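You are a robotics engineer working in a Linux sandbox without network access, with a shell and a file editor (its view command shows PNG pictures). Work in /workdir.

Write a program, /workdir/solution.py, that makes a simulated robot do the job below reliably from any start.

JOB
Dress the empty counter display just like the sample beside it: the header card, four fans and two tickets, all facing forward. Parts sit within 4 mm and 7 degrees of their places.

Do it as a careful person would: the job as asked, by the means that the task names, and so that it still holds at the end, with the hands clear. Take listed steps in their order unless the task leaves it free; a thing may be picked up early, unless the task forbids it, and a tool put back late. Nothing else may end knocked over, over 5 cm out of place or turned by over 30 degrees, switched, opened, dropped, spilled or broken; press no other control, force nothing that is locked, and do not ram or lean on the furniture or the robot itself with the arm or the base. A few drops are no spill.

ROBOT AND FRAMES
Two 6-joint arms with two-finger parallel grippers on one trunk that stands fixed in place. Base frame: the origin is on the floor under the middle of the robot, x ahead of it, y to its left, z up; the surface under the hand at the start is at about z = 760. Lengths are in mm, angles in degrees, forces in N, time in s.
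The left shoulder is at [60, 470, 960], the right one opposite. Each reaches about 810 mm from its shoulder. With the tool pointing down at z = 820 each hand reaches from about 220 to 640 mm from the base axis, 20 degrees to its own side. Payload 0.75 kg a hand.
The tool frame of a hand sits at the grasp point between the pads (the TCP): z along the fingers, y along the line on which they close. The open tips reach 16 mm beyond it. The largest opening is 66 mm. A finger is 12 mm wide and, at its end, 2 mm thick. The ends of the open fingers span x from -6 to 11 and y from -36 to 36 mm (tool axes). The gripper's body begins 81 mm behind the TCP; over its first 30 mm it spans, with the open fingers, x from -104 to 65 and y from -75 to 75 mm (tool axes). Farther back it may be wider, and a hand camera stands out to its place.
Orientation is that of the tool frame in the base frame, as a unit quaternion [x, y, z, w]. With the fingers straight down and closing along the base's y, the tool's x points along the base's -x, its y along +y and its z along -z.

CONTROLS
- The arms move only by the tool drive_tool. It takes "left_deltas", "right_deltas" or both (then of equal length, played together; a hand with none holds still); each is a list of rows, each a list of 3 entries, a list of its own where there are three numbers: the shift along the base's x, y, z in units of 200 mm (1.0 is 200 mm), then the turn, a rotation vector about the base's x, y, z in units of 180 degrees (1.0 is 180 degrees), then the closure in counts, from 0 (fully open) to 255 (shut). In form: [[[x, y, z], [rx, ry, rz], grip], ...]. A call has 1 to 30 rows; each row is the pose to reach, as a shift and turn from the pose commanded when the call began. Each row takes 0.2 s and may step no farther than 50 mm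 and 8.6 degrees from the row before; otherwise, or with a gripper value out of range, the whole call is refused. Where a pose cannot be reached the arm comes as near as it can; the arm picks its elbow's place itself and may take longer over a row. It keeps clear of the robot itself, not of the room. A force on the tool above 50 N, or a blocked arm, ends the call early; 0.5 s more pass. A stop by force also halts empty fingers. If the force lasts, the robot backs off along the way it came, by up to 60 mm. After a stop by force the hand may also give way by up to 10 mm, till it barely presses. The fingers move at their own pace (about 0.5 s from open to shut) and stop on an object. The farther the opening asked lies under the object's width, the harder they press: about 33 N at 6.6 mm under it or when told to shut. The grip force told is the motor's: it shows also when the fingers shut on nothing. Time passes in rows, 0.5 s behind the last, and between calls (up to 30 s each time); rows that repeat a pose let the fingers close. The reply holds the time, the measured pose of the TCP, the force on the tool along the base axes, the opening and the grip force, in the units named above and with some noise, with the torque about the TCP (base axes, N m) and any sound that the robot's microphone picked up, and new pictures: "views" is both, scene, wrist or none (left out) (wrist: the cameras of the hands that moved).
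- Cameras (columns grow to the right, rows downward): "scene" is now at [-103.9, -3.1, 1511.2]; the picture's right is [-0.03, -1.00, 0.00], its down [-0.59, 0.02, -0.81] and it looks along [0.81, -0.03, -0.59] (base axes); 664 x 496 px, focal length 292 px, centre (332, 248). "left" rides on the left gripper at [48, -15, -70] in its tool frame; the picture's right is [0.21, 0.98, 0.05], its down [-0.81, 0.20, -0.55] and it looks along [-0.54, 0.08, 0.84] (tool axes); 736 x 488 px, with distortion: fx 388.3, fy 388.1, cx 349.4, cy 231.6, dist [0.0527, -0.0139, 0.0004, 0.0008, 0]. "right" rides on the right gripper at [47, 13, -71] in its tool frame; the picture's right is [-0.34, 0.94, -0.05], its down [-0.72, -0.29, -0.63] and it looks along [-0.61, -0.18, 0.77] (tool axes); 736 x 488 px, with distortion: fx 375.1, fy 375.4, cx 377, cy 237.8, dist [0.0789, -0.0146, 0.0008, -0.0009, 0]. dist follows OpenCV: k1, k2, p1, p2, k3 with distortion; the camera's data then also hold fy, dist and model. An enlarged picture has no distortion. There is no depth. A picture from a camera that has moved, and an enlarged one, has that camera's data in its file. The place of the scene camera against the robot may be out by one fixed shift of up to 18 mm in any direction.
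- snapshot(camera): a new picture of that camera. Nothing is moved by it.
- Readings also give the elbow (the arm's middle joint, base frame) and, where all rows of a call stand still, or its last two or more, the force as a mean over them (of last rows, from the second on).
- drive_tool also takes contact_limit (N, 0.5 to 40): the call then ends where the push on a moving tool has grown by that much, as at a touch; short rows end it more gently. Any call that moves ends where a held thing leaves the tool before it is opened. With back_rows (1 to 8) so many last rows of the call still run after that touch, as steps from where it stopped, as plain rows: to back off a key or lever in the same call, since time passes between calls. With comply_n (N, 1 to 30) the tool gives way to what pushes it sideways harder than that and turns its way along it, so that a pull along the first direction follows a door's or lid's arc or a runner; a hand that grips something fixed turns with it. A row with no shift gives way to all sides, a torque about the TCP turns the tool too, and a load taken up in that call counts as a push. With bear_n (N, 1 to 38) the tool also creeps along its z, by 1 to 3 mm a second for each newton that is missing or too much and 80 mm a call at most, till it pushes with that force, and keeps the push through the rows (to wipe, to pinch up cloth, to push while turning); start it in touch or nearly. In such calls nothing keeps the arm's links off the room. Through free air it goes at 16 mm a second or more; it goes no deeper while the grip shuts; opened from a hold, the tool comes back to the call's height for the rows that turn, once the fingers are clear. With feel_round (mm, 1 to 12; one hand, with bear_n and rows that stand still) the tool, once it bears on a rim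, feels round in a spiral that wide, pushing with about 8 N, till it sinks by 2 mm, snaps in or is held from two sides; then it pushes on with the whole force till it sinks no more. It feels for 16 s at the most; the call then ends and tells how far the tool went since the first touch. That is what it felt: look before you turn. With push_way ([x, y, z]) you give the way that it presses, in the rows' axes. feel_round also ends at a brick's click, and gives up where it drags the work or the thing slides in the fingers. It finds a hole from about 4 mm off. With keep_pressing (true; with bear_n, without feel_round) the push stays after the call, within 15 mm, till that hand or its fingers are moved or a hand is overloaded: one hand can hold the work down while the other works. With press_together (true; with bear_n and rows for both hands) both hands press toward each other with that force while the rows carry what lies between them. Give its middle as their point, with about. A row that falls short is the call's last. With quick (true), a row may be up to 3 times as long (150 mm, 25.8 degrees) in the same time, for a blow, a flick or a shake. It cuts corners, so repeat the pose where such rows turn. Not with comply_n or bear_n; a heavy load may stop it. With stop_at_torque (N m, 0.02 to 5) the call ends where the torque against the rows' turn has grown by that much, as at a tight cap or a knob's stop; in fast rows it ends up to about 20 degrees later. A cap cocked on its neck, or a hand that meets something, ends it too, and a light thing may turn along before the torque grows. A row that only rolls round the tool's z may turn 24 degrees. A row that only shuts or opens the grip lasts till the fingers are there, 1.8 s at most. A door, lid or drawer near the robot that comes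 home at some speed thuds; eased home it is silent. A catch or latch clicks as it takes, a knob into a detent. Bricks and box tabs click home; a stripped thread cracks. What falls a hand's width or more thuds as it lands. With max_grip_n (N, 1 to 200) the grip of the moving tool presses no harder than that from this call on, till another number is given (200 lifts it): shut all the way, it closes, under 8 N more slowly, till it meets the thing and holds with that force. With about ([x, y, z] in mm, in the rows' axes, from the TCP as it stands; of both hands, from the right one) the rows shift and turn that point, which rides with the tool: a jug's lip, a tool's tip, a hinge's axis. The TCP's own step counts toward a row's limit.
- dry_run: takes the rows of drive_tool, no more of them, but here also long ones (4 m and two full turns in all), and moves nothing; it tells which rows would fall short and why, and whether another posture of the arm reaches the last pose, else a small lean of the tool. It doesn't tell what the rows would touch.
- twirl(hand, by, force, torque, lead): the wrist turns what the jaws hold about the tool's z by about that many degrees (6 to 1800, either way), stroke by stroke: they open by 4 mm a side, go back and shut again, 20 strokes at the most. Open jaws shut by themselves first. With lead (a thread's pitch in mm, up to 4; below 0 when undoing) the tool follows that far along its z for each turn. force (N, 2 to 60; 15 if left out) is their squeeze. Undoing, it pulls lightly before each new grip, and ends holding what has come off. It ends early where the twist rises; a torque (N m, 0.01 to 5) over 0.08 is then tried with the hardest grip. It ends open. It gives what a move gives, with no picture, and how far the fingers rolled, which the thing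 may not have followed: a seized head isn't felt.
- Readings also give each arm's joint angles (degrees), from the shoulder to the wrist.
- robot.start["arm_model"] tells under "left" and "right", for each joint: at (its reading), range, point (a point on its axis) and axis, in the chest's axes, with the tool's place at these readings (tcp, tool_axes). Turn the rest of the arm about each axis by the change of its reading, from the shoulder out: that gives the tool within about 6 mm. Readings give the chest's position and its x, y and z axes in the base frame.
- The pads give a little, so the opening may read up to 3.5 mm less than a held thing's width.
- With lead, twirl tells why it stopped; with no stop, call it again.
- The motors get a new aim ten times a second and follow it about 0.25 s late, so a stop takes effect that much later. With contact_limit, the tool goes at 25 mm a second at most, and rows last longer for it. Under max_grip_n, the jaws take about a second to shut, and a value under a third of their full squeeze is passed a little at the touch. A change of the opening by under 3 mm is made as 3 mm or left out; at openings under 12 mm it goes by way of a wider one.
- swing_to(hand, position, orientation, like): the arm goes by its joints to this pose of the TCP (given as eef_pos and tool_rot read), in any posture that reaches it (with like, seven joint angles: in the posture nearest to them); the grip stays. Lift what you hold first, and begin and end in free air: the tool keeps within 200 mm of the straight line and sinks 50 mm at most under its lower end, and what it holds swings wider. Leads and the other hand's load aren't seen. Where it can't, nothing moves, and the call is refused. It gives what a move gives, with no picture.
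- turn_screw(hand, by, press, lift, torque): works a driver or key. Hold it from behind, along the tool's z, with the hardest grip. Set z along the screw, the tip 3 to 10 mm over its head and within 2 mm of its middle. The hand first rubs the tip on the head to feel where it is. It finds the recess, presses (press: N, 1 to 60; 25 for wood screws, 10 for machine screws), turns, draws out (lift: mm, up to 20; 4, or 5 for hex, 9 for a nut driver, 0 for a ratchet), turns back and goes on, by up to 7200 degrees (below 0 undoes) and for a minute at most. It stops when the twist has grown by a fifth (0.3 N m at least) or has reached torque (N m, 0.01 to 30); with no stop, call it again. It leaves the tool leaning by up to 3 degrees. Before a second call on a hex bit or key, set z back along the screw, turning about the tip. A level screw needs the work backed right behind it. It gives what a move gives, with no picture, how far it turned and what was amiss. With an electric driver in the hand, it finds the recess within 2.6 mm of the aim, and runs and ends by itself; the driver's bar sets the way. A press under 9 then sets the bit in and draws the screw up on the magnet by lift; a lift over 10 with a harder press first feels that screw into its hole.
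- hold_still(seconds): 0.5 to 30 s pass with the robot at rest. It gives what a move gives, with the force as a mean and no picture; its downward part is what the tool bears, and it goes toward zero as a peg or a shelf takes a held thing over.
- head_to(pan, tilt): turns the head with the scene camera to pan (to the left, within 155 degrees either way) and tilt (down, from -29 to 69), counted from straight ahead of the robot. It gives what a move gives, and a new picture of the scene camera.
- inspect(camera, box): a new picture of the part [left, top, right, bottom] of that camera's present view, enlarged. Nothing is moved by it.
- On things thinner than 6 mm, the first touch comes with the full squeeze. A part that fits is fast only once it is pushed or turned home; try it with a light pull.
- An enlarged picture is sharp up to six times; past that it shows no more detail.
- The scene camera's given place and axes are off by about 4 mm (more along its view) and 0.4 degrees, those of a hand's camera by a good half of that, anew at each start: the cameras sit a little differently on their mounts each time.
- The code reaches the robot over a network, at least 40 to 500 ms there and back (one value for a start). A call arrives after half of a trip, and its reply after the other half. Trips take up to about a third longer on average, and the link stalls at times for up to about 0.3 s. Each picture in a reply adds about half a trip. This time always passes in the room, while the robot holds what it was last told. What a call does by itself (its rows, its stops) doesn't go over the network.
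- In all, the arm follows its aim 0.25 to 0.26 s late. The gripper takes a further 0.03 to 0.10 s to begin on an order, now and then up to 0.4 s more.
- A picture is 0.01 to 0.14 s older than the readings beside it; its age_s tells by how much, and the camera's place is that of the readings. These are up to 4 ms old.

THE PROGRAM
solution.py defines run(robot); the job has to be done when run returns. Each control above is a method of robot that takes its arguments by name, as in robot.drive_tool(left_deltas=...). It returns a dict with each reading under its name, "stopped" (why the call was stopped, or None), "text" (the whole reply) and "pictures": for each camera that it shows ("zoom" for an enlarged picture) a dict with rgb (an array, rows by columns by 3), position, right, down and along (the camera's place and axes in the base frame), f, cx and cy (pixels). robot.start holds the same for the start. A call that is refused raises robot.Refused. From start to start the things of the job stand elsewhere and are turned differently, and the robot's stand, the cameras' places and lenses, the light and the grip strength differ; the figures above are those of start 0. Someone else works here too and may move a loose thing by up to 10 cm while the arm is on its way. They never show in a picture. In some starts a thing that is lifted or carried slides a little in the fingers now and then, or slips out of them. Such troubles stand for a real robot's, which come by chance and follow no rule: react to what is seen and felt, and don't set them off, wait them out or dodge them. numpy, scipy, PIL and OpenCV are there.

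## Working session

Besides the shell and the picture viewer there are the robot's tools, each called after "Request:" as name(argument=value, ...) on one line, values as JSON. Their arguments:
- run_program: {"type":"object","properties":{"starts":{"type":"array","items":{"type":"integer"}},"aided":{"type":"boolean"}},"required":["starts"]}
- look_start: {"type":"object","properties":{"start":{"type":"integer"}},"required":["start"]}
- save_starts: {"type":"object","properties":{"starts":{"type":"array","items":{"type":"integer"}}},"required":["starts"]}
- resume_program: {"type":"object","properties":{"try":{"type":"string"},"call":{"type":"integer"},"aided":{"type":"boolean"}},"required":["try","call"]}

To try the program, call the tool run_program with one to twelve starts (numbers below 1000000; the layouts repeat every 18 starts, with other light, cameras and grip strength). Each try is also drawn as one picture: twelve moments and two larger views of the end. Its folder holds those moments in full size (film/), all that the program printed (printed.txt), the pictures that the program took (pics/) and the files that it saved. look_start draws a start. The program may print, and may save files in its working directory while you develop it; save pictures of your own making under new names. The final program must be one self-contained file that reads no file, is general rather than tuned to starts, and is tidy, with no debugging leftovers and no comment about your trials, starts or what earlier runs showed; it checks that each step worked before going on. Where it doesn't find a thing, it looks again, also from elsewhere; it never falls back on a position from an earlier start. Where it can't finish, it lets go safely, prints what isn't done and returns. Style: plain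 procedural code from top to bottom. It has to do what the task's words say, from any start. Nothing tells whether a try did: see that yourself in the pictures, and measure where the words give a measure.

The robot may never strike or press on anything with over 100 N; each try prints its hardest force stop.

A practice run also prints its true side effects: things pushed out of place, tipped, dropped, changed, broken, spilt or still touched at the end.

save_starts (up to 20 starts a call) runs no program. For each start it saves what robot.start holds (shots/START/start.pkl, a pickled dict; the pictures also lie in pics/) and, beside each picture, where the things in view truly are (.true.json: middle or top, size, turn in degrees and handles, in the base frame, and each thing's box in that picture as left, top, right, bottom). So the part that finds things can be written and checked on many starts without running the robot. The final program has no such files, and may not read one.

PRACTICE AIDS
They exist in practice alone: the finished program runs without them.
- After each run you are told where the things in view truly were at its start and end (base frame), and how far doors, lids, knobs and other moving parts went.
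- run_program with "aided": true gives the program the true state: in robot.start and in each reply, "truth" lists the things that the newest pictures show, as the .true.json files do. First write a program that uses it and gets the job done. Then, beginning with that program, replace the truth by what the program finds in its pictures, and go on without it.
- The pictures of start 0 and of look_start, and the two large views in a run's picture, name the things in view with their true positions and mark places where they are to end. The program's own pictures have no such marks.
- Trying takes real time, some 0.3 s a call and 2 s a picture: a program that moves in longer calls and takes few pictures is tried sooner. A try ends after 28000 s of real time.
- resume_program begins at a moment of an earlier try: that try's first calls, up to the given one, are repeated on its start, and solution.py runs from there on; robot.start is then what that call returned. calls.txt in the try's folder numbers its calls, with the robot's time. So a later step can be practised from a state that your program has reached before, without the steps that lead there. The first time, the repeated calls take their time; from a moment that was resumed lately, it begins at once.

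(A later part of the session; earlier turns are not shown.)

View /workdir/pics/m1.png

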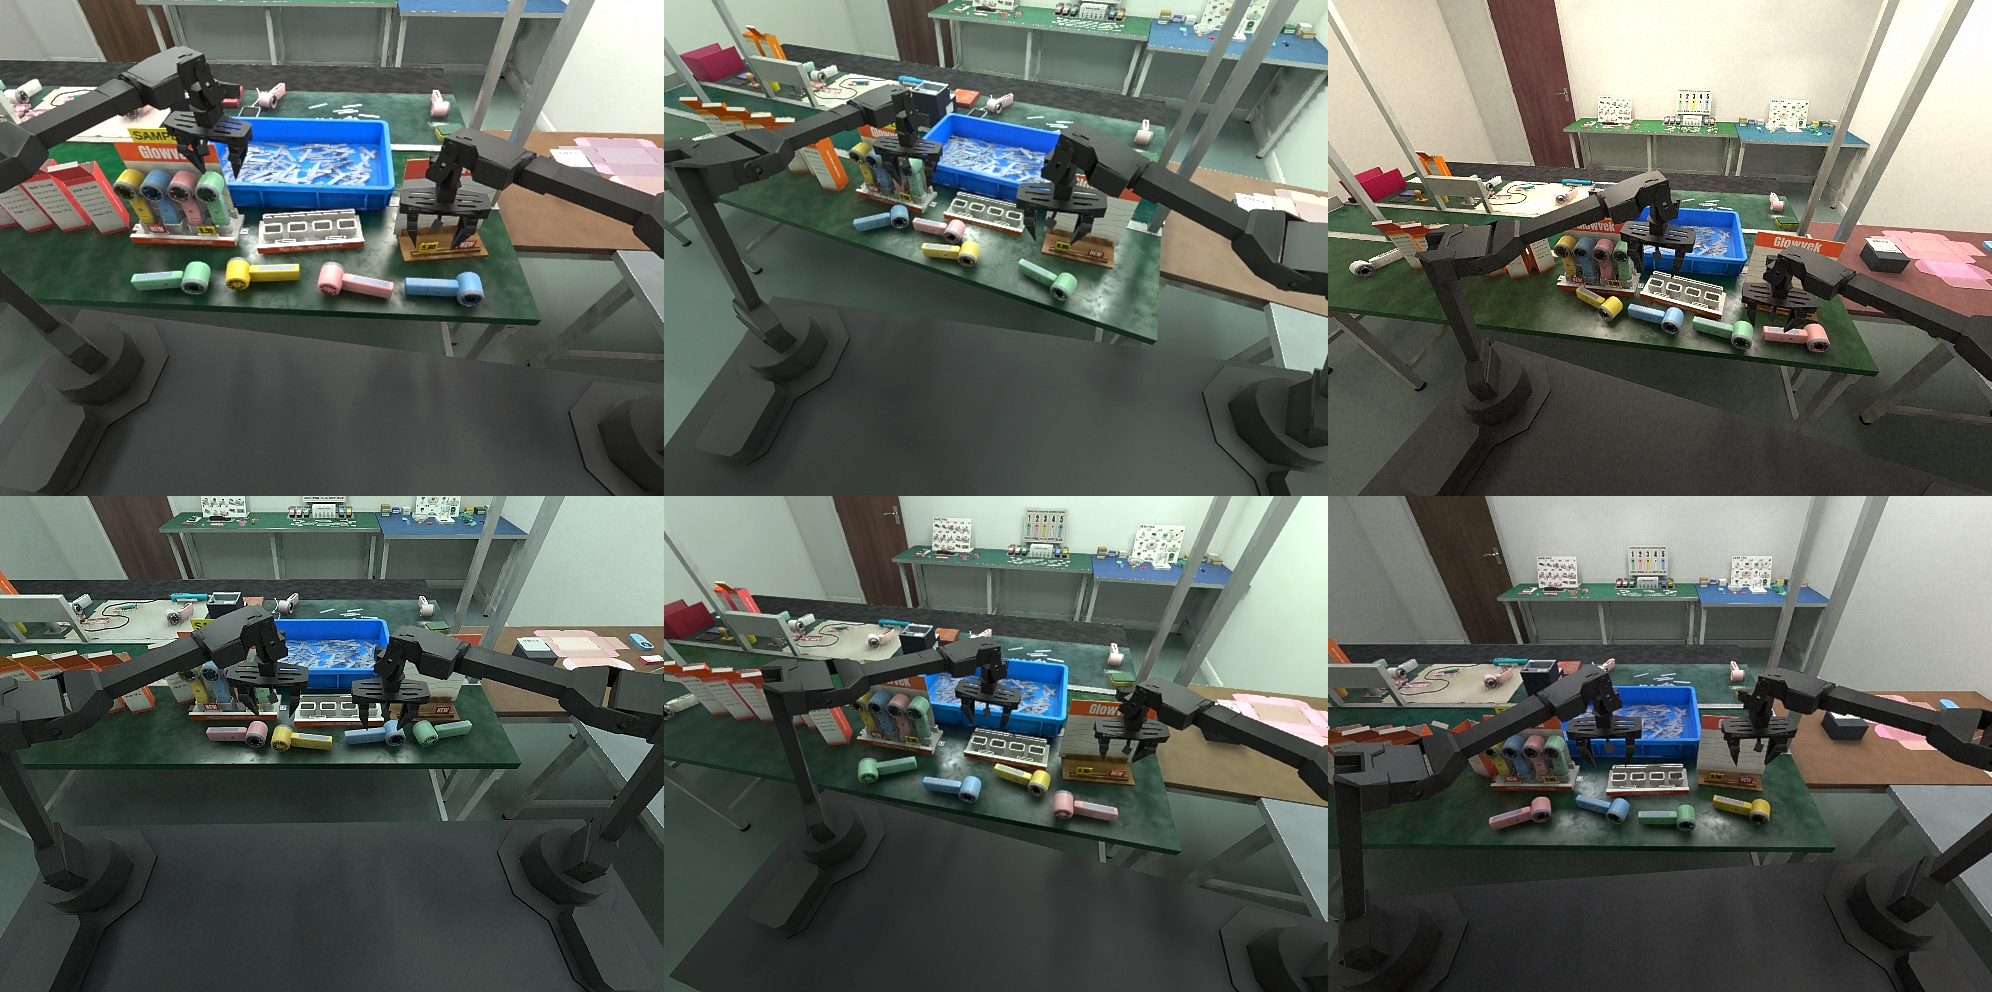

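View /workdir/pics/m2.png

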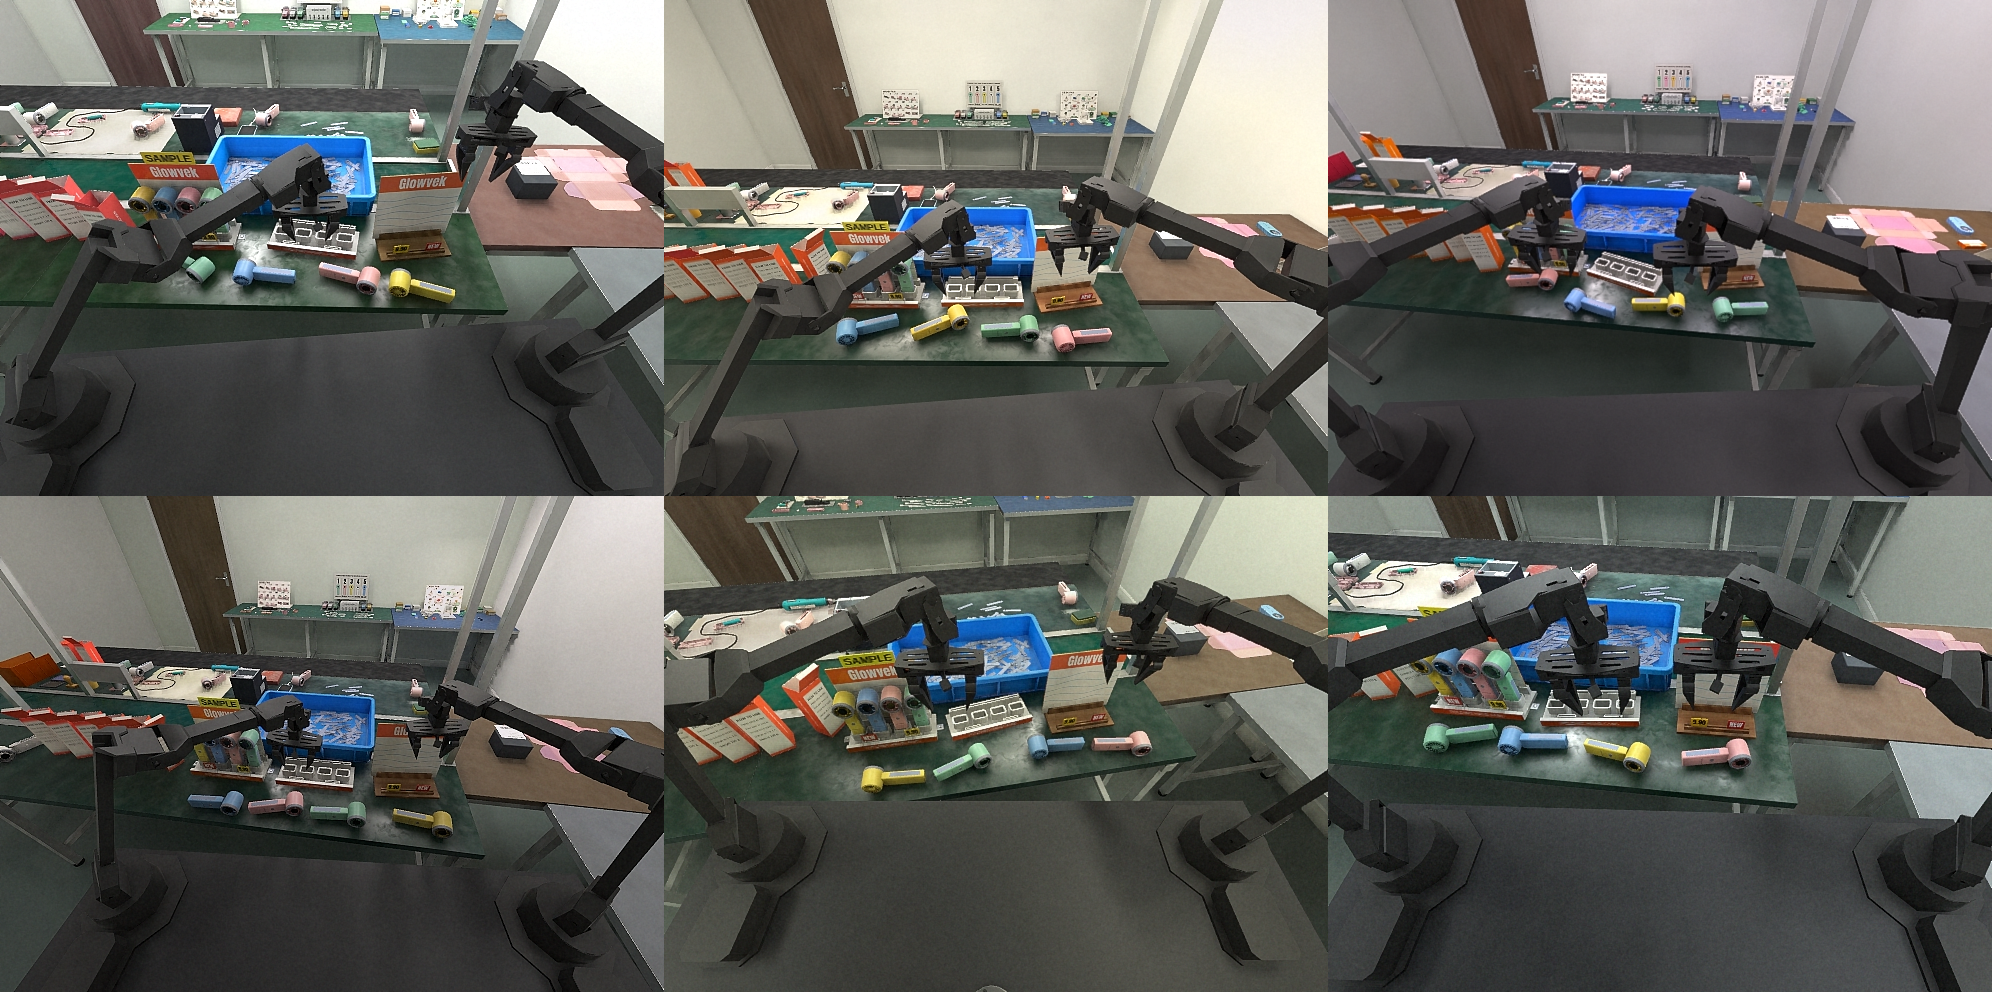

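```bash
mkdir -p /workdir/dev && cd /workdir/dev && cat > lib0.py <<'E'
import numpy as np, cv2, pickle, time
from scipy.spatial.transform import Rotation as Rot

SIDE = {'left': 1.0, 'right': -1.0}
SH = {'left': np.array([60., 470., 960.]), 'right': np.array([60., -470., 960.])}
L1, L2, L3, BEND = 305.94, 300.0, 199.8, np.radians(11.31)
LIM = np.radians([[-175, 175], [-104, 70], [2, 178], [-175, 175], [-105, 126], [-175, 175]])
FL = np.array([[0, 0, 1.], [0, 1, 0], [-1, 0, 0]])

def rx(a): c, s = np.cos(a), np.sin(a); return np.array([[1, 0, 0], [0, c, -s], [0, s, c]])
def ry(a): c, s = np.cos(a), np.sin(a); return np.array([[c, 0, s], [0, 1, 0], [-s, 0, c]])
def rz(a): c, s = np.cos(a), np.sin(a); return np.array([[c, -s, 0], [s, c, 0], [0, 0, 1]])
def pose(R, p):
    T = np.eye(4); T[:3, :3] = R; T[:3, 3] = p; return T
def unit(v): v = np.asarray(v, float); return v / np.linalg.norm(v)

def joints(rep, h):
    a = np.radians(rep[h + '_joint angles']); s = -SIDE[h]
    return np.array([s * a[0], a[1], a[3], s * a[4], a[5], s * a[6]])

def fk(h, q):
    R = rz(q[0]) @ ry(q[1])
    e = SH[h] + R @ ry(BEND) @ [0, 0, L1]
    R = R @ ry(q[2] - np.pi / 2)
    w = e + R @ [L2, 0, 0]
    R = R @ rx(q[3]) @ ry(q[4]) @ rx(q[5])
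    return pose(R @ FL, w + R @ [L3, 0, 0])

def ik(h, T):
    w = T[:3, 3] - L3 * T[:3, 2] - SH[h]
    d = np.linalg.norm(w)
    if d > L1 + L2 - 0.5: return []
    q0 = np.arctan2(w[1], w[0])
    el = np.arccos((d * d - L1 * L1 - L2 * L2) / (2 * L1 * L2))
    q1 = np.arctan2(np.hypot(w[0], w[1]), w[2]) - np.arctan2(L2 * np.sin(el), L1 + L2 * np.cos(el)) - BEND
    q2 = el + BEND
    M = (rz(q0) @ ry(q1 + q2 - np.pi / 2)).T @ T[:3, :3] @ FL.T
    out = []
    for s in (1, -1):
        q = np.array([q0, q1, q2, np.arctan2(s * M[1, 0], -s * M[2, 0]), s * np.arccos(np.clip(M[0, 0], -1, 1)), np.arctan2(s * M[0, 1], s * M[0, 2])])
        if np.all(q > LIM[:, 0]) and np.all(q < LIM[:, 1]): out.append(q)
    return out

def read(rep, h):
    return pose(Rot.from_quat(rep[h + '_tool_rot']).as_matrix(), rep[h + '_eef_pos'])

def tool(p, z, y):
    z = unit(z); y = unit(np.asarray(y, float) - z * np.dot(z, y))
    return pose(np.column_stack([np.cross(y, z), y, z]), p)

S = {}
LOG = []
def note(tag, rep):
    S['rep'] = rep if 'left_eef_pos' in rep else S['rep']
    d = {k: v for k, v in rep.items()}
    d['tag'] = tag; d['cmd'] = {h: S['cmd'][h].copy() for h in SIDE}
    LOG.append(d)
    return rep
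def dump(): pickle.dump(LOG, open('log.pkl', 'wb'))
def init(robot):
    S['robot'] = robot; S['rep'] = robot.start
    S['cmd'] = {h: read(robot.start, h) for h in SIDE}
    S['grip'] = {h: 0 for h in SIDE}
    note('start', robot.start)

def send(h, poses, grip=None, tag='', **kw):
    if grip is not None: S['grip'][h] = grip
    for i in range(0, len(poses), 30):
        C = S['cmd'][h]
        rows = [[((T[:3, 3] - C[:3, 3]) / 200).tolist(), (Rot.from_matrix(T[:3, :3] @ C[:3, :3].T).as_rotvec() / np.pi).tolist(), S['grip'][h]] for T in poses[i:i + 30]]
        rep = S['robot'].drive_tool(**{h + '_deltas': rows}, **kw)
        S['cmd'][h] = poses[i:i + 30][-1].copy()
        note(tag, rep)
        if rep['stopped']:
            print('STOPPED', tag, rep['stopped']); S['cmd'][h] = read(rep, h); break
    return rep

def line(h, T, step=30, turn=7, **kw):
    C = S['cmd'][h]
    rv = Rot.from_matrix(T[:3, :3] @ C[:3, :3].T).as_rotvec()
    n = int(max(1, np.ceil(np.linalg.norm(T[:3, 3] - C[:3, 3]) / step), np.ceil(np.degrees(np.linalg.norm(rv)) / turn)))
    return send(h, [pose(Rot.from_rotvec(rv * k / n).as_matrix() @ C[:3, :3], C[:3, 3] + (T[:3, 3] - C[:3, 3]) * k / n) for k in range(1, n + 1)], **kw)

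def jmove(h, q1, **kw):
    qm = joints(S['rep'], h)
    if np.shape(q1) == (4, 4):
        q1 = min(ik(h, q1), key=lambda q: np.abs(q - qm).sum())
    q0 = min(ik(h, S['cmd'][h]), key=lambda q: np.abs(q - qm).sum())
    n = 1
    while True:
        P = [fk(h, q0 + (q1 - q0) * k / n) for k in range(n + 1)]
        if all(np.linalg.norm(a[:3, 3] - b[:3, 3]) < 35 and Rot.from_matrix(a[:3, :3] @ b[:3, :3].T).magnitude() < np.radians(8) for a, b in zip(P, P[1:])) and np.abs(q1-q0).max()/n < np.radians(10): break
        n += 1
    return send(h, P[1:], **kw)

def proj(pic, P):
    d = np.asarray(P, float) - pic['position']
    z = d @ pic['along']
    return np.stack([pic['cx'] + pic['f'] * (d @ pic['right']) / z, pic['cy'] + pic.get('fy', pic['f']) * (d @ pic['down']) / z], -1)

def zoom(cam, pic, P, k, tag=''):
    u, v = proj(pic, P); H, W = pic['rgb'].shape[:2]
    w, hh = W / k / 2, H / k / 2
    u = np.clip(u, w, W - w); v = np.clip(v, hh, H - hh)
    return note(tag, S['robot'].inspect(camera=cam, box=[int(u - w), int(v - hh), int(u + w), int(v + hh)]))

def things(rep, name):
    t = rep['truth']
    if isinstance(t, dict): t = t['things']
    return [x for x in t if x['name'] == name]
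E
cat > t0.py <<'E'
exec(open('lib0.py').read())
for s in range(3):
    d=pickle.load(open(f'../shots/{s}/start.pkl','rb'))
    for h in SIDE:
        q=joints(d,h); T=fk(h,q); Tr=read(d,h)
        print(np.round(T[:3,3]-Tr[:3,3],1), np.round(np.degrees(Rot.from_matrix(T[:3,:3]@Tr[:3,:3].T).as_rotvec()),2), np.round(np.degrees(ik(h,Tr)[0]-q),2))
for s in range(18):
    d=pickle.load(open(f'../shots/{s}/start.pkl','rb'))
    o=f'{s} scene f{d["pictures"]["scene"]["f"]} '
    for h in SIDE:
        Tr=read(d,h); p=d['pictures'][h]; R=Tr[:3,:3]
        o+=f" {h[0]} {np.round(R.T@(p['position']-Tr[:3,3]))} {np.round(R.T@p['along'],2)} f{p['f']:.0f}"
    print(o)
E
python3 t0.py
cat > e1.py <<'E'
def run(robot):
    init(robot)
    print(robot.start.get('truth'))
    for h in SIDE:
        C=S['cmd'][h].copy(); C[2,3]=max(C[2,3],1080)
        line(h,C)
        r=jmove(h, np.radians([SIDE[h]*10,-45,110,0,100,0]))
        print(r['text'])
    r=note('head',robot.head_to(pan=10,tilt=48))
    print(r.keys(), r['text'])
    pic=r['pictures']['scene']
    P=things(r,'display plinth')[0]; 
    z=zoom('scene',pic,P['centre'],6,'plinth'); print(z.keys(), z['text'], {k:(v if k!='rgb' else v.shape) for k,v in z['pictures']['zoom'].items()})
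    zoom('scene',pic,things(r,'card rest')[0]['centre'],6,'rest')
    zoom('scene',pic,np.array(P['centre'])+[-30,360,90],4,'sample')
    for f in things(r,'display fan')[:2]:
        zoom('scene',pic,f['centre'],6,'fan')
    c=np.array(P['centre'])
    for (off,zz,yy) in [([-30,0,120],[-.3,0,-1],[0,1,0]),([-150,0,90],[.5,0,-1],[0,1,0]),([-20,150,130],[0,-.1,-1],[1,0,0]),([-150,0,60],[1,0,-.5],[0,-1,0])]:
        T=tool(c+off,zz,yy); U=T.copy(); U[2,3]=1080
        if not ik('left',T) or not ik('left',U): print('no ik',off); continue
        jmove('left',U); line('left',T)
        r=note('view',robot.snapshot(camera='left'))
        print(np.round(read(S['rep'],'left')[:3,3]-T[:3,3],1))
        zoom('scene',pic,T[:3,3]-50*T[:3,2],4,'hand')
        line('left',U)
    dump()
E
cat lib0.py e1.py > ../solution.py
```

```text
[ 0.1 -0.1  0.1] [-0.01  0.09 -0.09] [-0.01 -0.09  0.13  0.04 -0.13 -0.1 ]
[ 0.3  0.3 -0.5] [-0.03  0.01  0.02] [ 0.   -0.12  0.1   0.01 -0.01  0.02]
[0.3 0.4 0.2] [-0.03  0.05  0.11] [-0.1  -0.03  0.09  0.05 -0.08  0.01]
[ 0.   0.7 -0. ] [-0.01  0.09  0.08] [-0.03 -0.17  0.28 -0.06 -0.18  0.06]
[ 0.1 -0.3 -0.2] [ 0.    0.06 -0.1 ] [-0.01 -0.14  0.22  0.06 -0.1  -0.1 ]
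[ 0.7 -0.1 -0.1] [-0.01  0.01  0.  ] [ 0.04 -0.13  0.1   0.01  0.01  0.04]
0 scene f292.0  l [ 49. -14. -71.] [-0.55  0.07  0.83] f388 r [ 47.  12. -71.] [-0.61 -0.18  0.77] f375
1 scene f278.8  l [ 50.  -7. -71.] [-0.59  0.2   0.78] f324 r [ 49.   7. -70.] [-0.51 -0.13  0.85] f354
2 scene f330.3  l [ 54. -20. -75.] [-0.53  0.13  0.84] f390 r [ 56.   9. -71.] [-0.56 -0.18  0.81] f367
3 scene f259.4  l [ 52.  -7. -70.] [-0.5   0.2   0.84] f375 r [ 50.   8. -72.] [-0.64 -0.14  0.75] f320
4 scene f310.1  l [ 57.  -9. -75.] [-0.64  0.14  0.75] f338 r [ 55.  16. -72.] [-0.54 -0.21  0.82] f384
5 scene f323.1  l [ 48.  -8. -74.] [-0.59  0.21  0.78] f377 r [ 46.  17. -70.] [-0.59 -0.17  0.79] f342
6 scene f338.1  l [ 52.  -7. -76.] [-0.53  0.15  0.84] f372 r [ 51.  16. -71.] [-0.51 -0.14  0.85] f381
7 scene f298.5  l [ 53. -10. -74.] [-0.56  0.11  0.82] f322 r [ 55.  10. -75.] [-0.51 -0.16  0.84] f371
8 scene f264.3  l [ 57. -11. -75.] [-0.59  0.14  0.8 ] f316 r [ 54.  13. -73.] [-0.61 -0.12  0.78] f389
9 scene f290.5  l [ 49. -17. -71.] [-0.55  0.15  0.82] f310 r [ 57.  12. -74.] [-0.63 -0.19  0.75] f327
10 scene f276.0  l [ 52. -14. -70.] [-0.62  0.2   0.76] f391 r [ 58.   9. -75.] [-0.61 -0.2   0.77] f330
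11 scene f283.7  l [ 56. -13. -74.] [-0.53  0.1   0.84] f395 r [ 51.   8. -71.] [-0.56 -0.21  0.8 ] f353
12 scene f302.6  l [ 52. -13. -72.] [-0.58  0.13  0.8 ] f329 r [ 43.  16. -69.] [-0.58 -0.13  0.81] f333
13 scene f269.5  l [ 50. -17. -73.] [-0.59  0.17  0.79] f352 r [ 50.  16. -72.] [-0.6  -0.22  0.77] f383
14 scene f283.4  l [ 54.  -9. -75.] [-0.54  0.15  0.83] f362 r [ 53.  15. -75.] [-0.53 -0.21  0.82] f363
15 scene f248.0  l [ 50. -15. -70.] [-0.61  0.1   0.78] f311 r [ 47.  15. -73.] [-0.63 -0.1   0.77] f357
16 scene f286.5  l [ 57. -14. -76.] [-0.57  0.11  0.81] f383 r [ 50.  11. -74.] [-0.63 -0.17  0.76] f375
17 scene f321.2  l [ 53. -14. -75.] [-0.64  0.14  0.75] f310 r [ 48.   7. -71.] [-0.52 -0.21  0.83] f322
```

Request:
run_program(starts=[1], aided=true)

```text
start 1: the program crashed; ended at 11 s after 6 calls; force stops 0; side effects: none; picture: runs/003_start1/film.png
truly, at the start (base frame, mm): display plinth middle [469.0, 183.0, 772.0], turned -67.0 degrees; header card middle [582.0, -82.0, 879.0], turned -86.0 degrees; display fan middle [430.0, -140.0, 777.0], turned -85.0 degrees; display fan middle [331.0, 47.0, 777.0], turned -68.0 degrees; display fan middle [279.0, 482.0, 777.0], turned -66.0 degrees; display fan middle [307.0, 268.0, 777.0], turned -87.0 degrees; shelf ticket middle [507.0, -136.0, 783.0], turned -86.0 degrees; shelf ticket middle [501.0, -37.0, 783.0], turned -86.0 degrees; card rest middle [542.0, -84.0, 769.0], turned -86.0 degrees; trim strip middle [658.0, 236.0, 767.0], turned 125.0 degrees; trim strip middle [662.0, 307.0, 766.0], turned 135.0 degrees; trim strip middle [653.0, 373.0, 767.0], turned 90.0 degrees; trim strip middle [626.0, 429.0, 770.0], turned 133.0 degrees; trim strip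 middle [682.0, 186.0, 769.0], turned 120.0 degrees; trim strip middle [687.0, 276.0, 763.0], turned 132.0 degrees; trim strip middle [682.0, 357.0, 770.0], turned 96.0 degrees
truly, at the end (base frame, mm): display plinth middle [469.0, 183.0, 772.0], turned -67.0 degrees; header card middle [582.0, -82.0, 879.0], turned -86.0 degrees; display fan middle [430.0, -140.0, 777.0], turned -85.0 degrees; display fan middle [331.0, 47.0, 777.0], turned -68.0 degrees; display fan middle [279.0, 482.0, 777.0], turned -66.0 degrees; display fan middle [307.0, 268.0, 777.0], turned -87.0 degrees; shelf ticket middle [507.0, -136.0, 783.0], turned -86.0 degrees; shelf ticket middle [501.0, -37.0, 783.0], turned -86.0 degrees; carton flap middle [320.0, 701.0, 971.0], turned to 125.0 degrees (shut 0.0, open 150.0); carton flap middle [314.0, 856.0, 971.0], turned to 125.0 degrees (shut 0.0, open 150.0); fan carton middle [347.0, 745.0, 847.0], turned 147.0 degrees
truly, parts that move: carton flap turns from 0 (shut) to 150 (open) degrees: 125 at the start, 125 to 125 on the way, 125 at the end; carton flap turns from 0 (shut) to 150 (open) degrees: 125 at the start, 125 to 125 on the way, 125 at the end
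ht_eef_pos: [214.4, -496.2, 1157.3]
right_tool_rot: [0.084, 0.988, -0.002, 0.13]
right_ft_force: [4.1, 0.7, 7.1]
right_wrist_torque: [-0.01, 0.27, -0.08]
right_grip_width: 65.9
right_gripper_force: 0.0
right_joint angles: [-11.5, -43.6, 0.0, 107.5, 1.5, 101.3, -1.3]
right_elbow: [-101.1, -437.1, 1218.0]
right joints allow a turn about the tool's z of: [170.0, -170.0]
chest position: [0.0, -0.1, 960.1]
chest axes: [[1.0, 0.0, 0.0], [0.0, 1.0, 0.0], [0.0, 0.0, 1.0]]
head pan, tilt: [20.4, 58.6]
dict_keys(['stopped', 'text', 'clock', 'left_eef_pos', 'left_tool_rot', 'left_ft_force', 'left_wrist_torque', 'left_grip_width', 'left_gripper_force', 'left_joint angles', 'left_elbow', 'right_eef_pos', 'right_tool_rot', 'right_ft_force', 'right_wrist_torque', 'right_grip_width', 'right_gripper_force', 'right_joint angles', 'right_elbow', 'chest position', 'chest axes', 'head pan, tilt', 'truth', 'pictures']) clock: 11.2
left_eef_pos: [214.3, 496.0, 1152.7]
left_tool_rot: [-0.087, 0.987, 0.007, 0.133]
left_ft_force: [4.5, -0.7, 4.9]
left_wrist_torque: [0.03, -0.24, 0.02]
left_grip_width: 65.9
left_gripper_force: 0.1
left_joint angles: [-10.3, -44.3, 0.0, 108.8, 0.6, 100.2, -0.2]
left_elbow: [-104.2, 439.8, 1215.9]
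right_eef_pos: [213.0, -496.6, 1157.0]
right_tool_rot: [0.085, 0.988, -0.002, 0.131]
right_ft_force: [4.2, 1.0, 6.9]
right_wrist_torque: [0.03, 0.2, -0.04]
right_grip_width: 65.9
right_gripper_force: 0.0
right_joint angles: [-11.9, -43.9, 0.0, 107.7, 1.6, 101.3, -1.6]
right_elbow: [-102.1, -436.0, 1217.0]
chest position: [0.0, -0.1, 960.1]
chest axes: [[1.0, 0.0, 0.0], [0.0, 1.0, 0.0], [0.0, 0.0, 1.0]]
head pan, tilt: [10.0, 48.1]
dict_keys(['stopped', 'text', '5.98 times; it has an f, cx and cy of its own', 'truth', 'pictures']) 5.98 times; it has an f, cx and cy of its own {'position': array([-116.8,   15.9, 1490.4]), 'right': array([ 0.1733, -0.9849,  0.    ]), 'down': array([-0.7327, -0.1289, -0.6683]), 'along': array([ 0.6581,  0.1158, -0.7439]), 'f': 1666.1, 'cx': 448.5, 'cy': 197.2, 'age_s': 0.027, 'rgb': (496, 664, 3)}
Traceback (most recent call last):
  File "solution.py", line 124, in run
    zoom('scene',pic,things(r,'card rest')[0]['centre'],6,'rest')
                     ~~~~~~~~~~~~~~~~~~~~~^^^
IndexError: list index out of range
```

```bash
cd /workdir/dev && sed -i "s/things(r,'card rest')/things(robot.start,'card rest')/; s/^    print(robot.start.get.*//; s/^        print(r\['text'\])//; s/^    print(r.keys.*//; s/; print(z.keys.*//" e1.py && cat lib0.py e1.py > ../solution.py; ls ../runs/003_start1 ../runs/003_start1/pics; cat ../runs/003_start1/calls.txt | cut -c1-200
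```

```text
../runs/003_start1:
calls.txt
film
film.png
pics
printed.txt
solution.py

../runs/003_start1/pics:
000_left.json
000_left.png
000_right.json
000_right.png
000_scene.json
000_scene.png
006_scene.json
006_scene.png
007_zoom.json
007_zoom.png
1 1.0 s drive_tool
2 4.0 s drive_tool
3 5.6 s drive_tool
4 10.0 s drive_tool
5 11.2 s head_to
6 11.2 s inspect
```

Request:
run_program(starts=[1], aided=true)

```text
start 1: the program ran to its end; ended at 35 s after 25 calls; force stops 0; side effects: none; picture: runs/004_start1/film.png
truly, at the start (base frame, mm): display plinth middle [469.0, 183.0, 772.0], turned -67.0 degrees; header card middle [582.0, -82.0, 879.0], turned -86.0 degrees; display fan middle [430.0, -140.0, 777.0], turned -85.0 degrees; display fan middle [331.0, 47.0, 777.0], turned -68.0 degrees; display fan middle [279.0, 482.0, 777.0], turned -66.0 degrees; display fan middle [307.0, 268.0, 777.0], turned -87.0 degrees; shelf ticket middle [507.0, -136.0, 783.0], turned -86.0 degrees; shelf ticket middle [501.0, -37.0, 783.0], turned -86.0 degrees; card rest middle [542.0, -84.0, 769.0], turned -86.0 degrees; trim strip middle [658.0, 236.0, 767.0], turned 125.0 degrees; trim strip middle [662.0, 307.0, 766.0], turned 135.0 degrees; trim strip middle [653.0, 373.0, 767.0], turned 90.0 degrees; trim strip middle [626.0, 429.0, 770.0], turned 133.0 degrees; trim strip middle [682.0, 186.0, 769.0], turned 120.0 degrees; trim strip middle [687.0, 276.0, 763.0], turned 132.0 degrees; trim strip middle [682.0, 357.0, 770.0], turned 96.0 degrees
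truly, at the end (base frame, mm): display plinth middle [469.0, 183.0, 772.0], turned -67.0 degrees; header card middle [582.0, -82.0, 879.0], turned -86.0 degrees; display fan middle [430.0, -140.0, 777.0], turned -85.0 degrees; display fan middle [331.0, 47.0, 777.0], turned -68.0 degrees; display fan middle [279.0, 482.0, 777.0], turned -66.0 degrees; display fan middle [307.0, 268.0, 777.0], turned -87.0 degrees; shelf ticket middle [507.0, -136.0, 783.0], turned -86.0 degrees; shelf ticket middle [501.0, -37.0, 783.0], turned -86.0 degrees
truly, parts that move: carton flap turns from 0 (shut) to 150 (open) degrees: 125 at the start, 125 to 125 on the way, 125 at the end; carton flap turns from 0 (shut) to 150 (open) degrees: 125 at the start, 125 to 125 on the way, 125 at the end; carton flap turns from 0 (shut) to 150 (open) degrees: 125 at the start, 125 to 125 on the way, 125 at the end
no ik [-30, 0, 120]
[-0.8  1.6  8.5]
[-1.3  0.4  6.4]
[-0.2  1.4 52.7]
```

```bash
cd /workdir && ls runs/004_start1 runs/004_start1/pics | tr '\n' ' '; cat > dev/mont.py <<'E'
import sys
from PIL import Image, ImageDraw
def mont(out, files, cols=2, sc=1.0):
    ims=[Image.open(f).convert('RGB') for f in files]
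    w=int(max(i.width for i in ims)*sc); h=int(max(i.height for i in ims)*sc)
    M=Image.new('RGB',(w*cols,h*((len(ims)+cols-1)//cols)))
    for k,(i,f) in enumerate(zip(ims,files)):
        i=i.resize((int(i.width*sc),int(i.height*sc)),Image.LANCZOS)
        ImageDraw.Draw(i).text((3,3),f.split('/')[-1],fill=(255,255,0))
        M.paste(i,(w*(k%cols),h*(k//cols)))
    M.save(out)
if __name__=='__main__':
    mont('/workdir/pics/m.png',sys.argv[3:],int(sys.argv[1]),float(sys.argv[2]))
E
cd runs/004_start1/pics; python3 /workdir/dev/mont.py 2 1 007_zoom.png 008_zoom.png 009_zoom.png 010_zoom.png
```

```text
runs/004_start1: calls.txt film film.png log.pkl pics printed.txt solution.py  runs/004_start1/pics: 000_left.json 000_left.png 000_right.json 000_right.png 000_scene.json 000_scene.png 006_scene.json 006_scene.png 007_zoom.json 007_zoom.png 008_zoom.json 008_zoom.png 009_zoom.json 009_zoom.png 010_zoom.json 010_zoom.png 011_zoom.json 011_zoom.png 015_left.json 015_left.png 016_zoom.json 016_zoom.png 021_left.json 021_left.png 022_zoom.json 022_zoom.png 027_left.json 027_left.png 028_zoom.json 028_zoom.png 
```

View /workdir/pics/m.png

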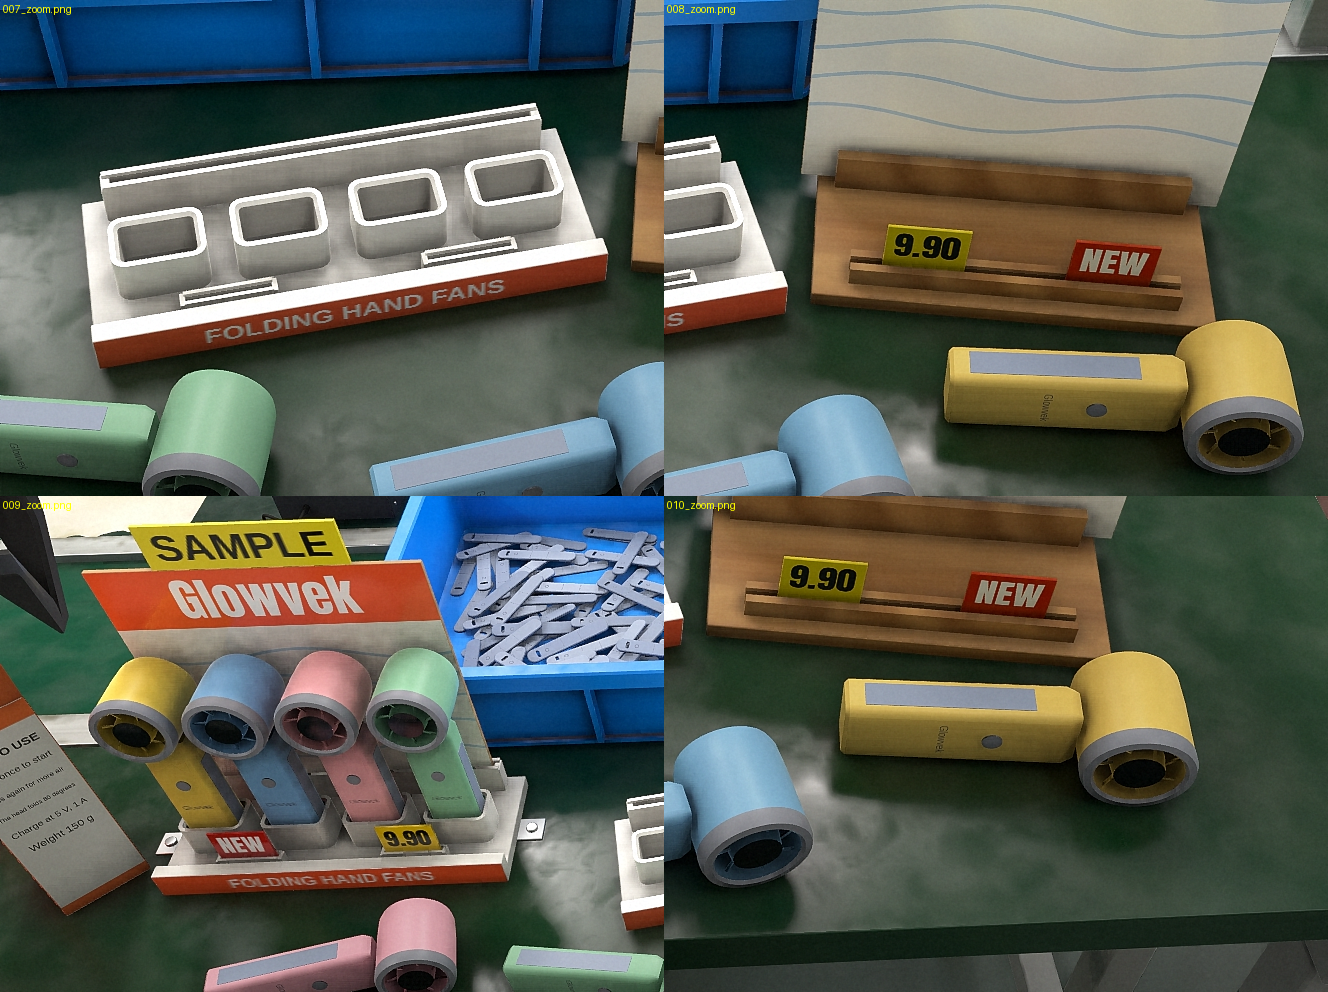

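```bash
cd /workdir/runs/004_start1/pics; python3 /workdir/dev/mont.py 2 1 015_left.png 016_zoom.png 021_left.png 022_zoom.png 027_left.png 028_zoom.png; cd ..; python3 -c "
import pickle
L=pickle.load(open('log.pkl','rb'))
for r in L[-5:-2]: print(r['tag'], r['text'][:1500]); print()
"
```

```text
 clock: 30.5
left_eef_pos: [318.9, 181.7, 1075.9]
left_tool_rot: [0.859, 0.005, 0.511, -0.018]
left_ft_force: [1.5, -7.9, 1.0]
left_wrist_torque: [0.08, 0.01, 0.24]
left_grip_width: 65.9
left_gripper_force: 0.1
left_joint angles: [74.3, -7.0, 0.0, 115.3, -65.6, 70.0, -81.3]
left_elbow: [65.9, 447.9, 1265.0]
right_eef_pos: [213.0, -496.6, 1157.0]
right_tool_rot: [0.085, 0.988, -0.002, 0.131]
right_ft_force: [4.6, 1.1, 6.2]
right_wrist_torque: [0.01, 0.24, -0.03]
right_grip_width: 65.9
right_gripper_force: 0.1
right_joint angles: [-11.9, -43.9, 0.0, 107.7, 1.6, 101.3, -1.6]
right_elbow: [-102.1, -436.0, 1217.0]
left joints allow a turn about the tool's z of: [90.0, -250.0]
chest position: [0.0, -0.1, 960.1]
chest axes: [[1.0, 0.0, 0.0], [0.0, 1.0, 0.0], [0.0, 0.0, 1.0]]
head pan, tilt: [10.0, 48.1]

 clock: 32.7
left_eef_pos: [318.8, 184.4, 884.7]
left_tool_rot: [0.855, 0.006, 0.519, -0.006]
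left_ft_force: [0.0, -1.1, 3.3]
left_wrist_torque: [0.06, -0.19, 0.22]
left_grip_width: 65.9
left_gripper_force: 0.0
left_joint angles: [74.2, 16.3, 0.0, 131.7, -86.4, 59.3, -37.0]
left_elbow: [98.2, 334.1, 1230.8]
left hand out of reach, approached as far as the arm can: row 8 (row 8: the arm would meet the robot's body; short by 20.0 mm and 0.0 degrees)
right_eef_pos: [213.0, -496.6, 1157.0]
right_tool_rot: [0.085, 0.988, -0.002, 0.131]
right_ft_force: [4.6, 1.2, 5.6]
right_wrist_torque: [-0.02, 0.22, -0.08]
right_grip_width: 65.9
right_gripper_force: 0.0
right_joint angles: [-11.9, -43.9, 0.0, 107.7, 1.6, 101.3, -1.6]
right_elbow: [-102.1, -436.0, 1217.0]
left joints allow a turn about the tool's z of: [0.0, 0.0]
chest position: [0.0, -0.1, 960.1]
chest axes: [[1.0, 0.0, 0.0], [0.0, 1.0, 0.0], [0.0, 0.0, 1.0]]
head pan, tilt: [10.0, 48.1]

view taken
```

View /workdir/pics/m.png

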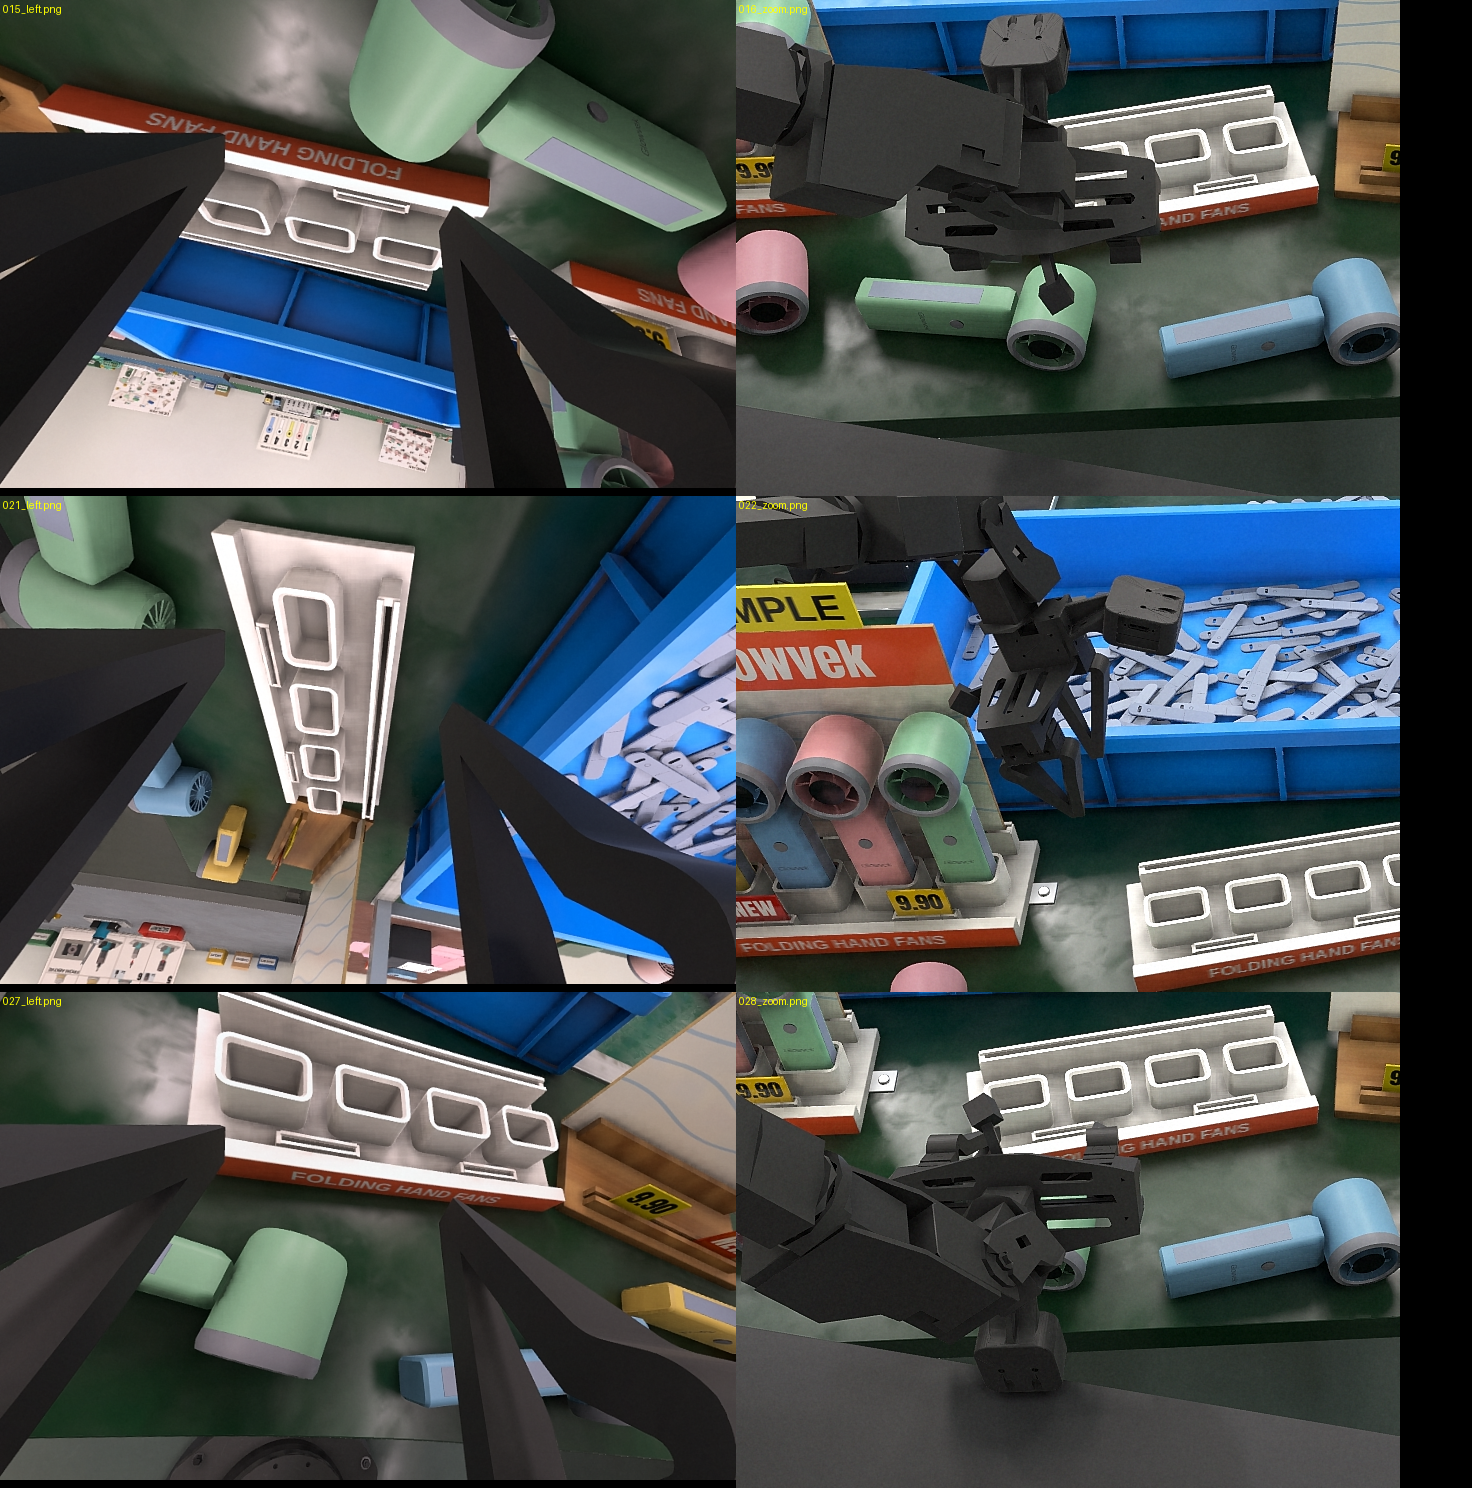

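```bash
cd /workdir/dev && cat > t1.py <<'E'
exec(open('lib0.py').read())
from scipy.optimize import least_squares
L=pickle.load(open('../runs/004_start1/log.pkl','rb'))
Z=[r['pictures']['zoom'] for r in L if r['tag']=='plinth'][0]
V=[r['pictures']['left'] for r in L if r['tag']=='view']
def up(im,box,k): 
    x0,y0,x1,y1=box
    o=cv2.resize(im[y0:y1,x0:x1],None,fx=k,fy=k,interpolation=cv2.INTER_CUBIC)
    return o
a=up(Z['rgb'],(70,150,330,380),4); b=up(V[1]['rgb'],(200,10,430,240),4)
cv2.imwrite('../pics/m.png',np.hstack([a,b])[:,:,::-1])
E
python3 t1.py
```

```text
(no output)
```

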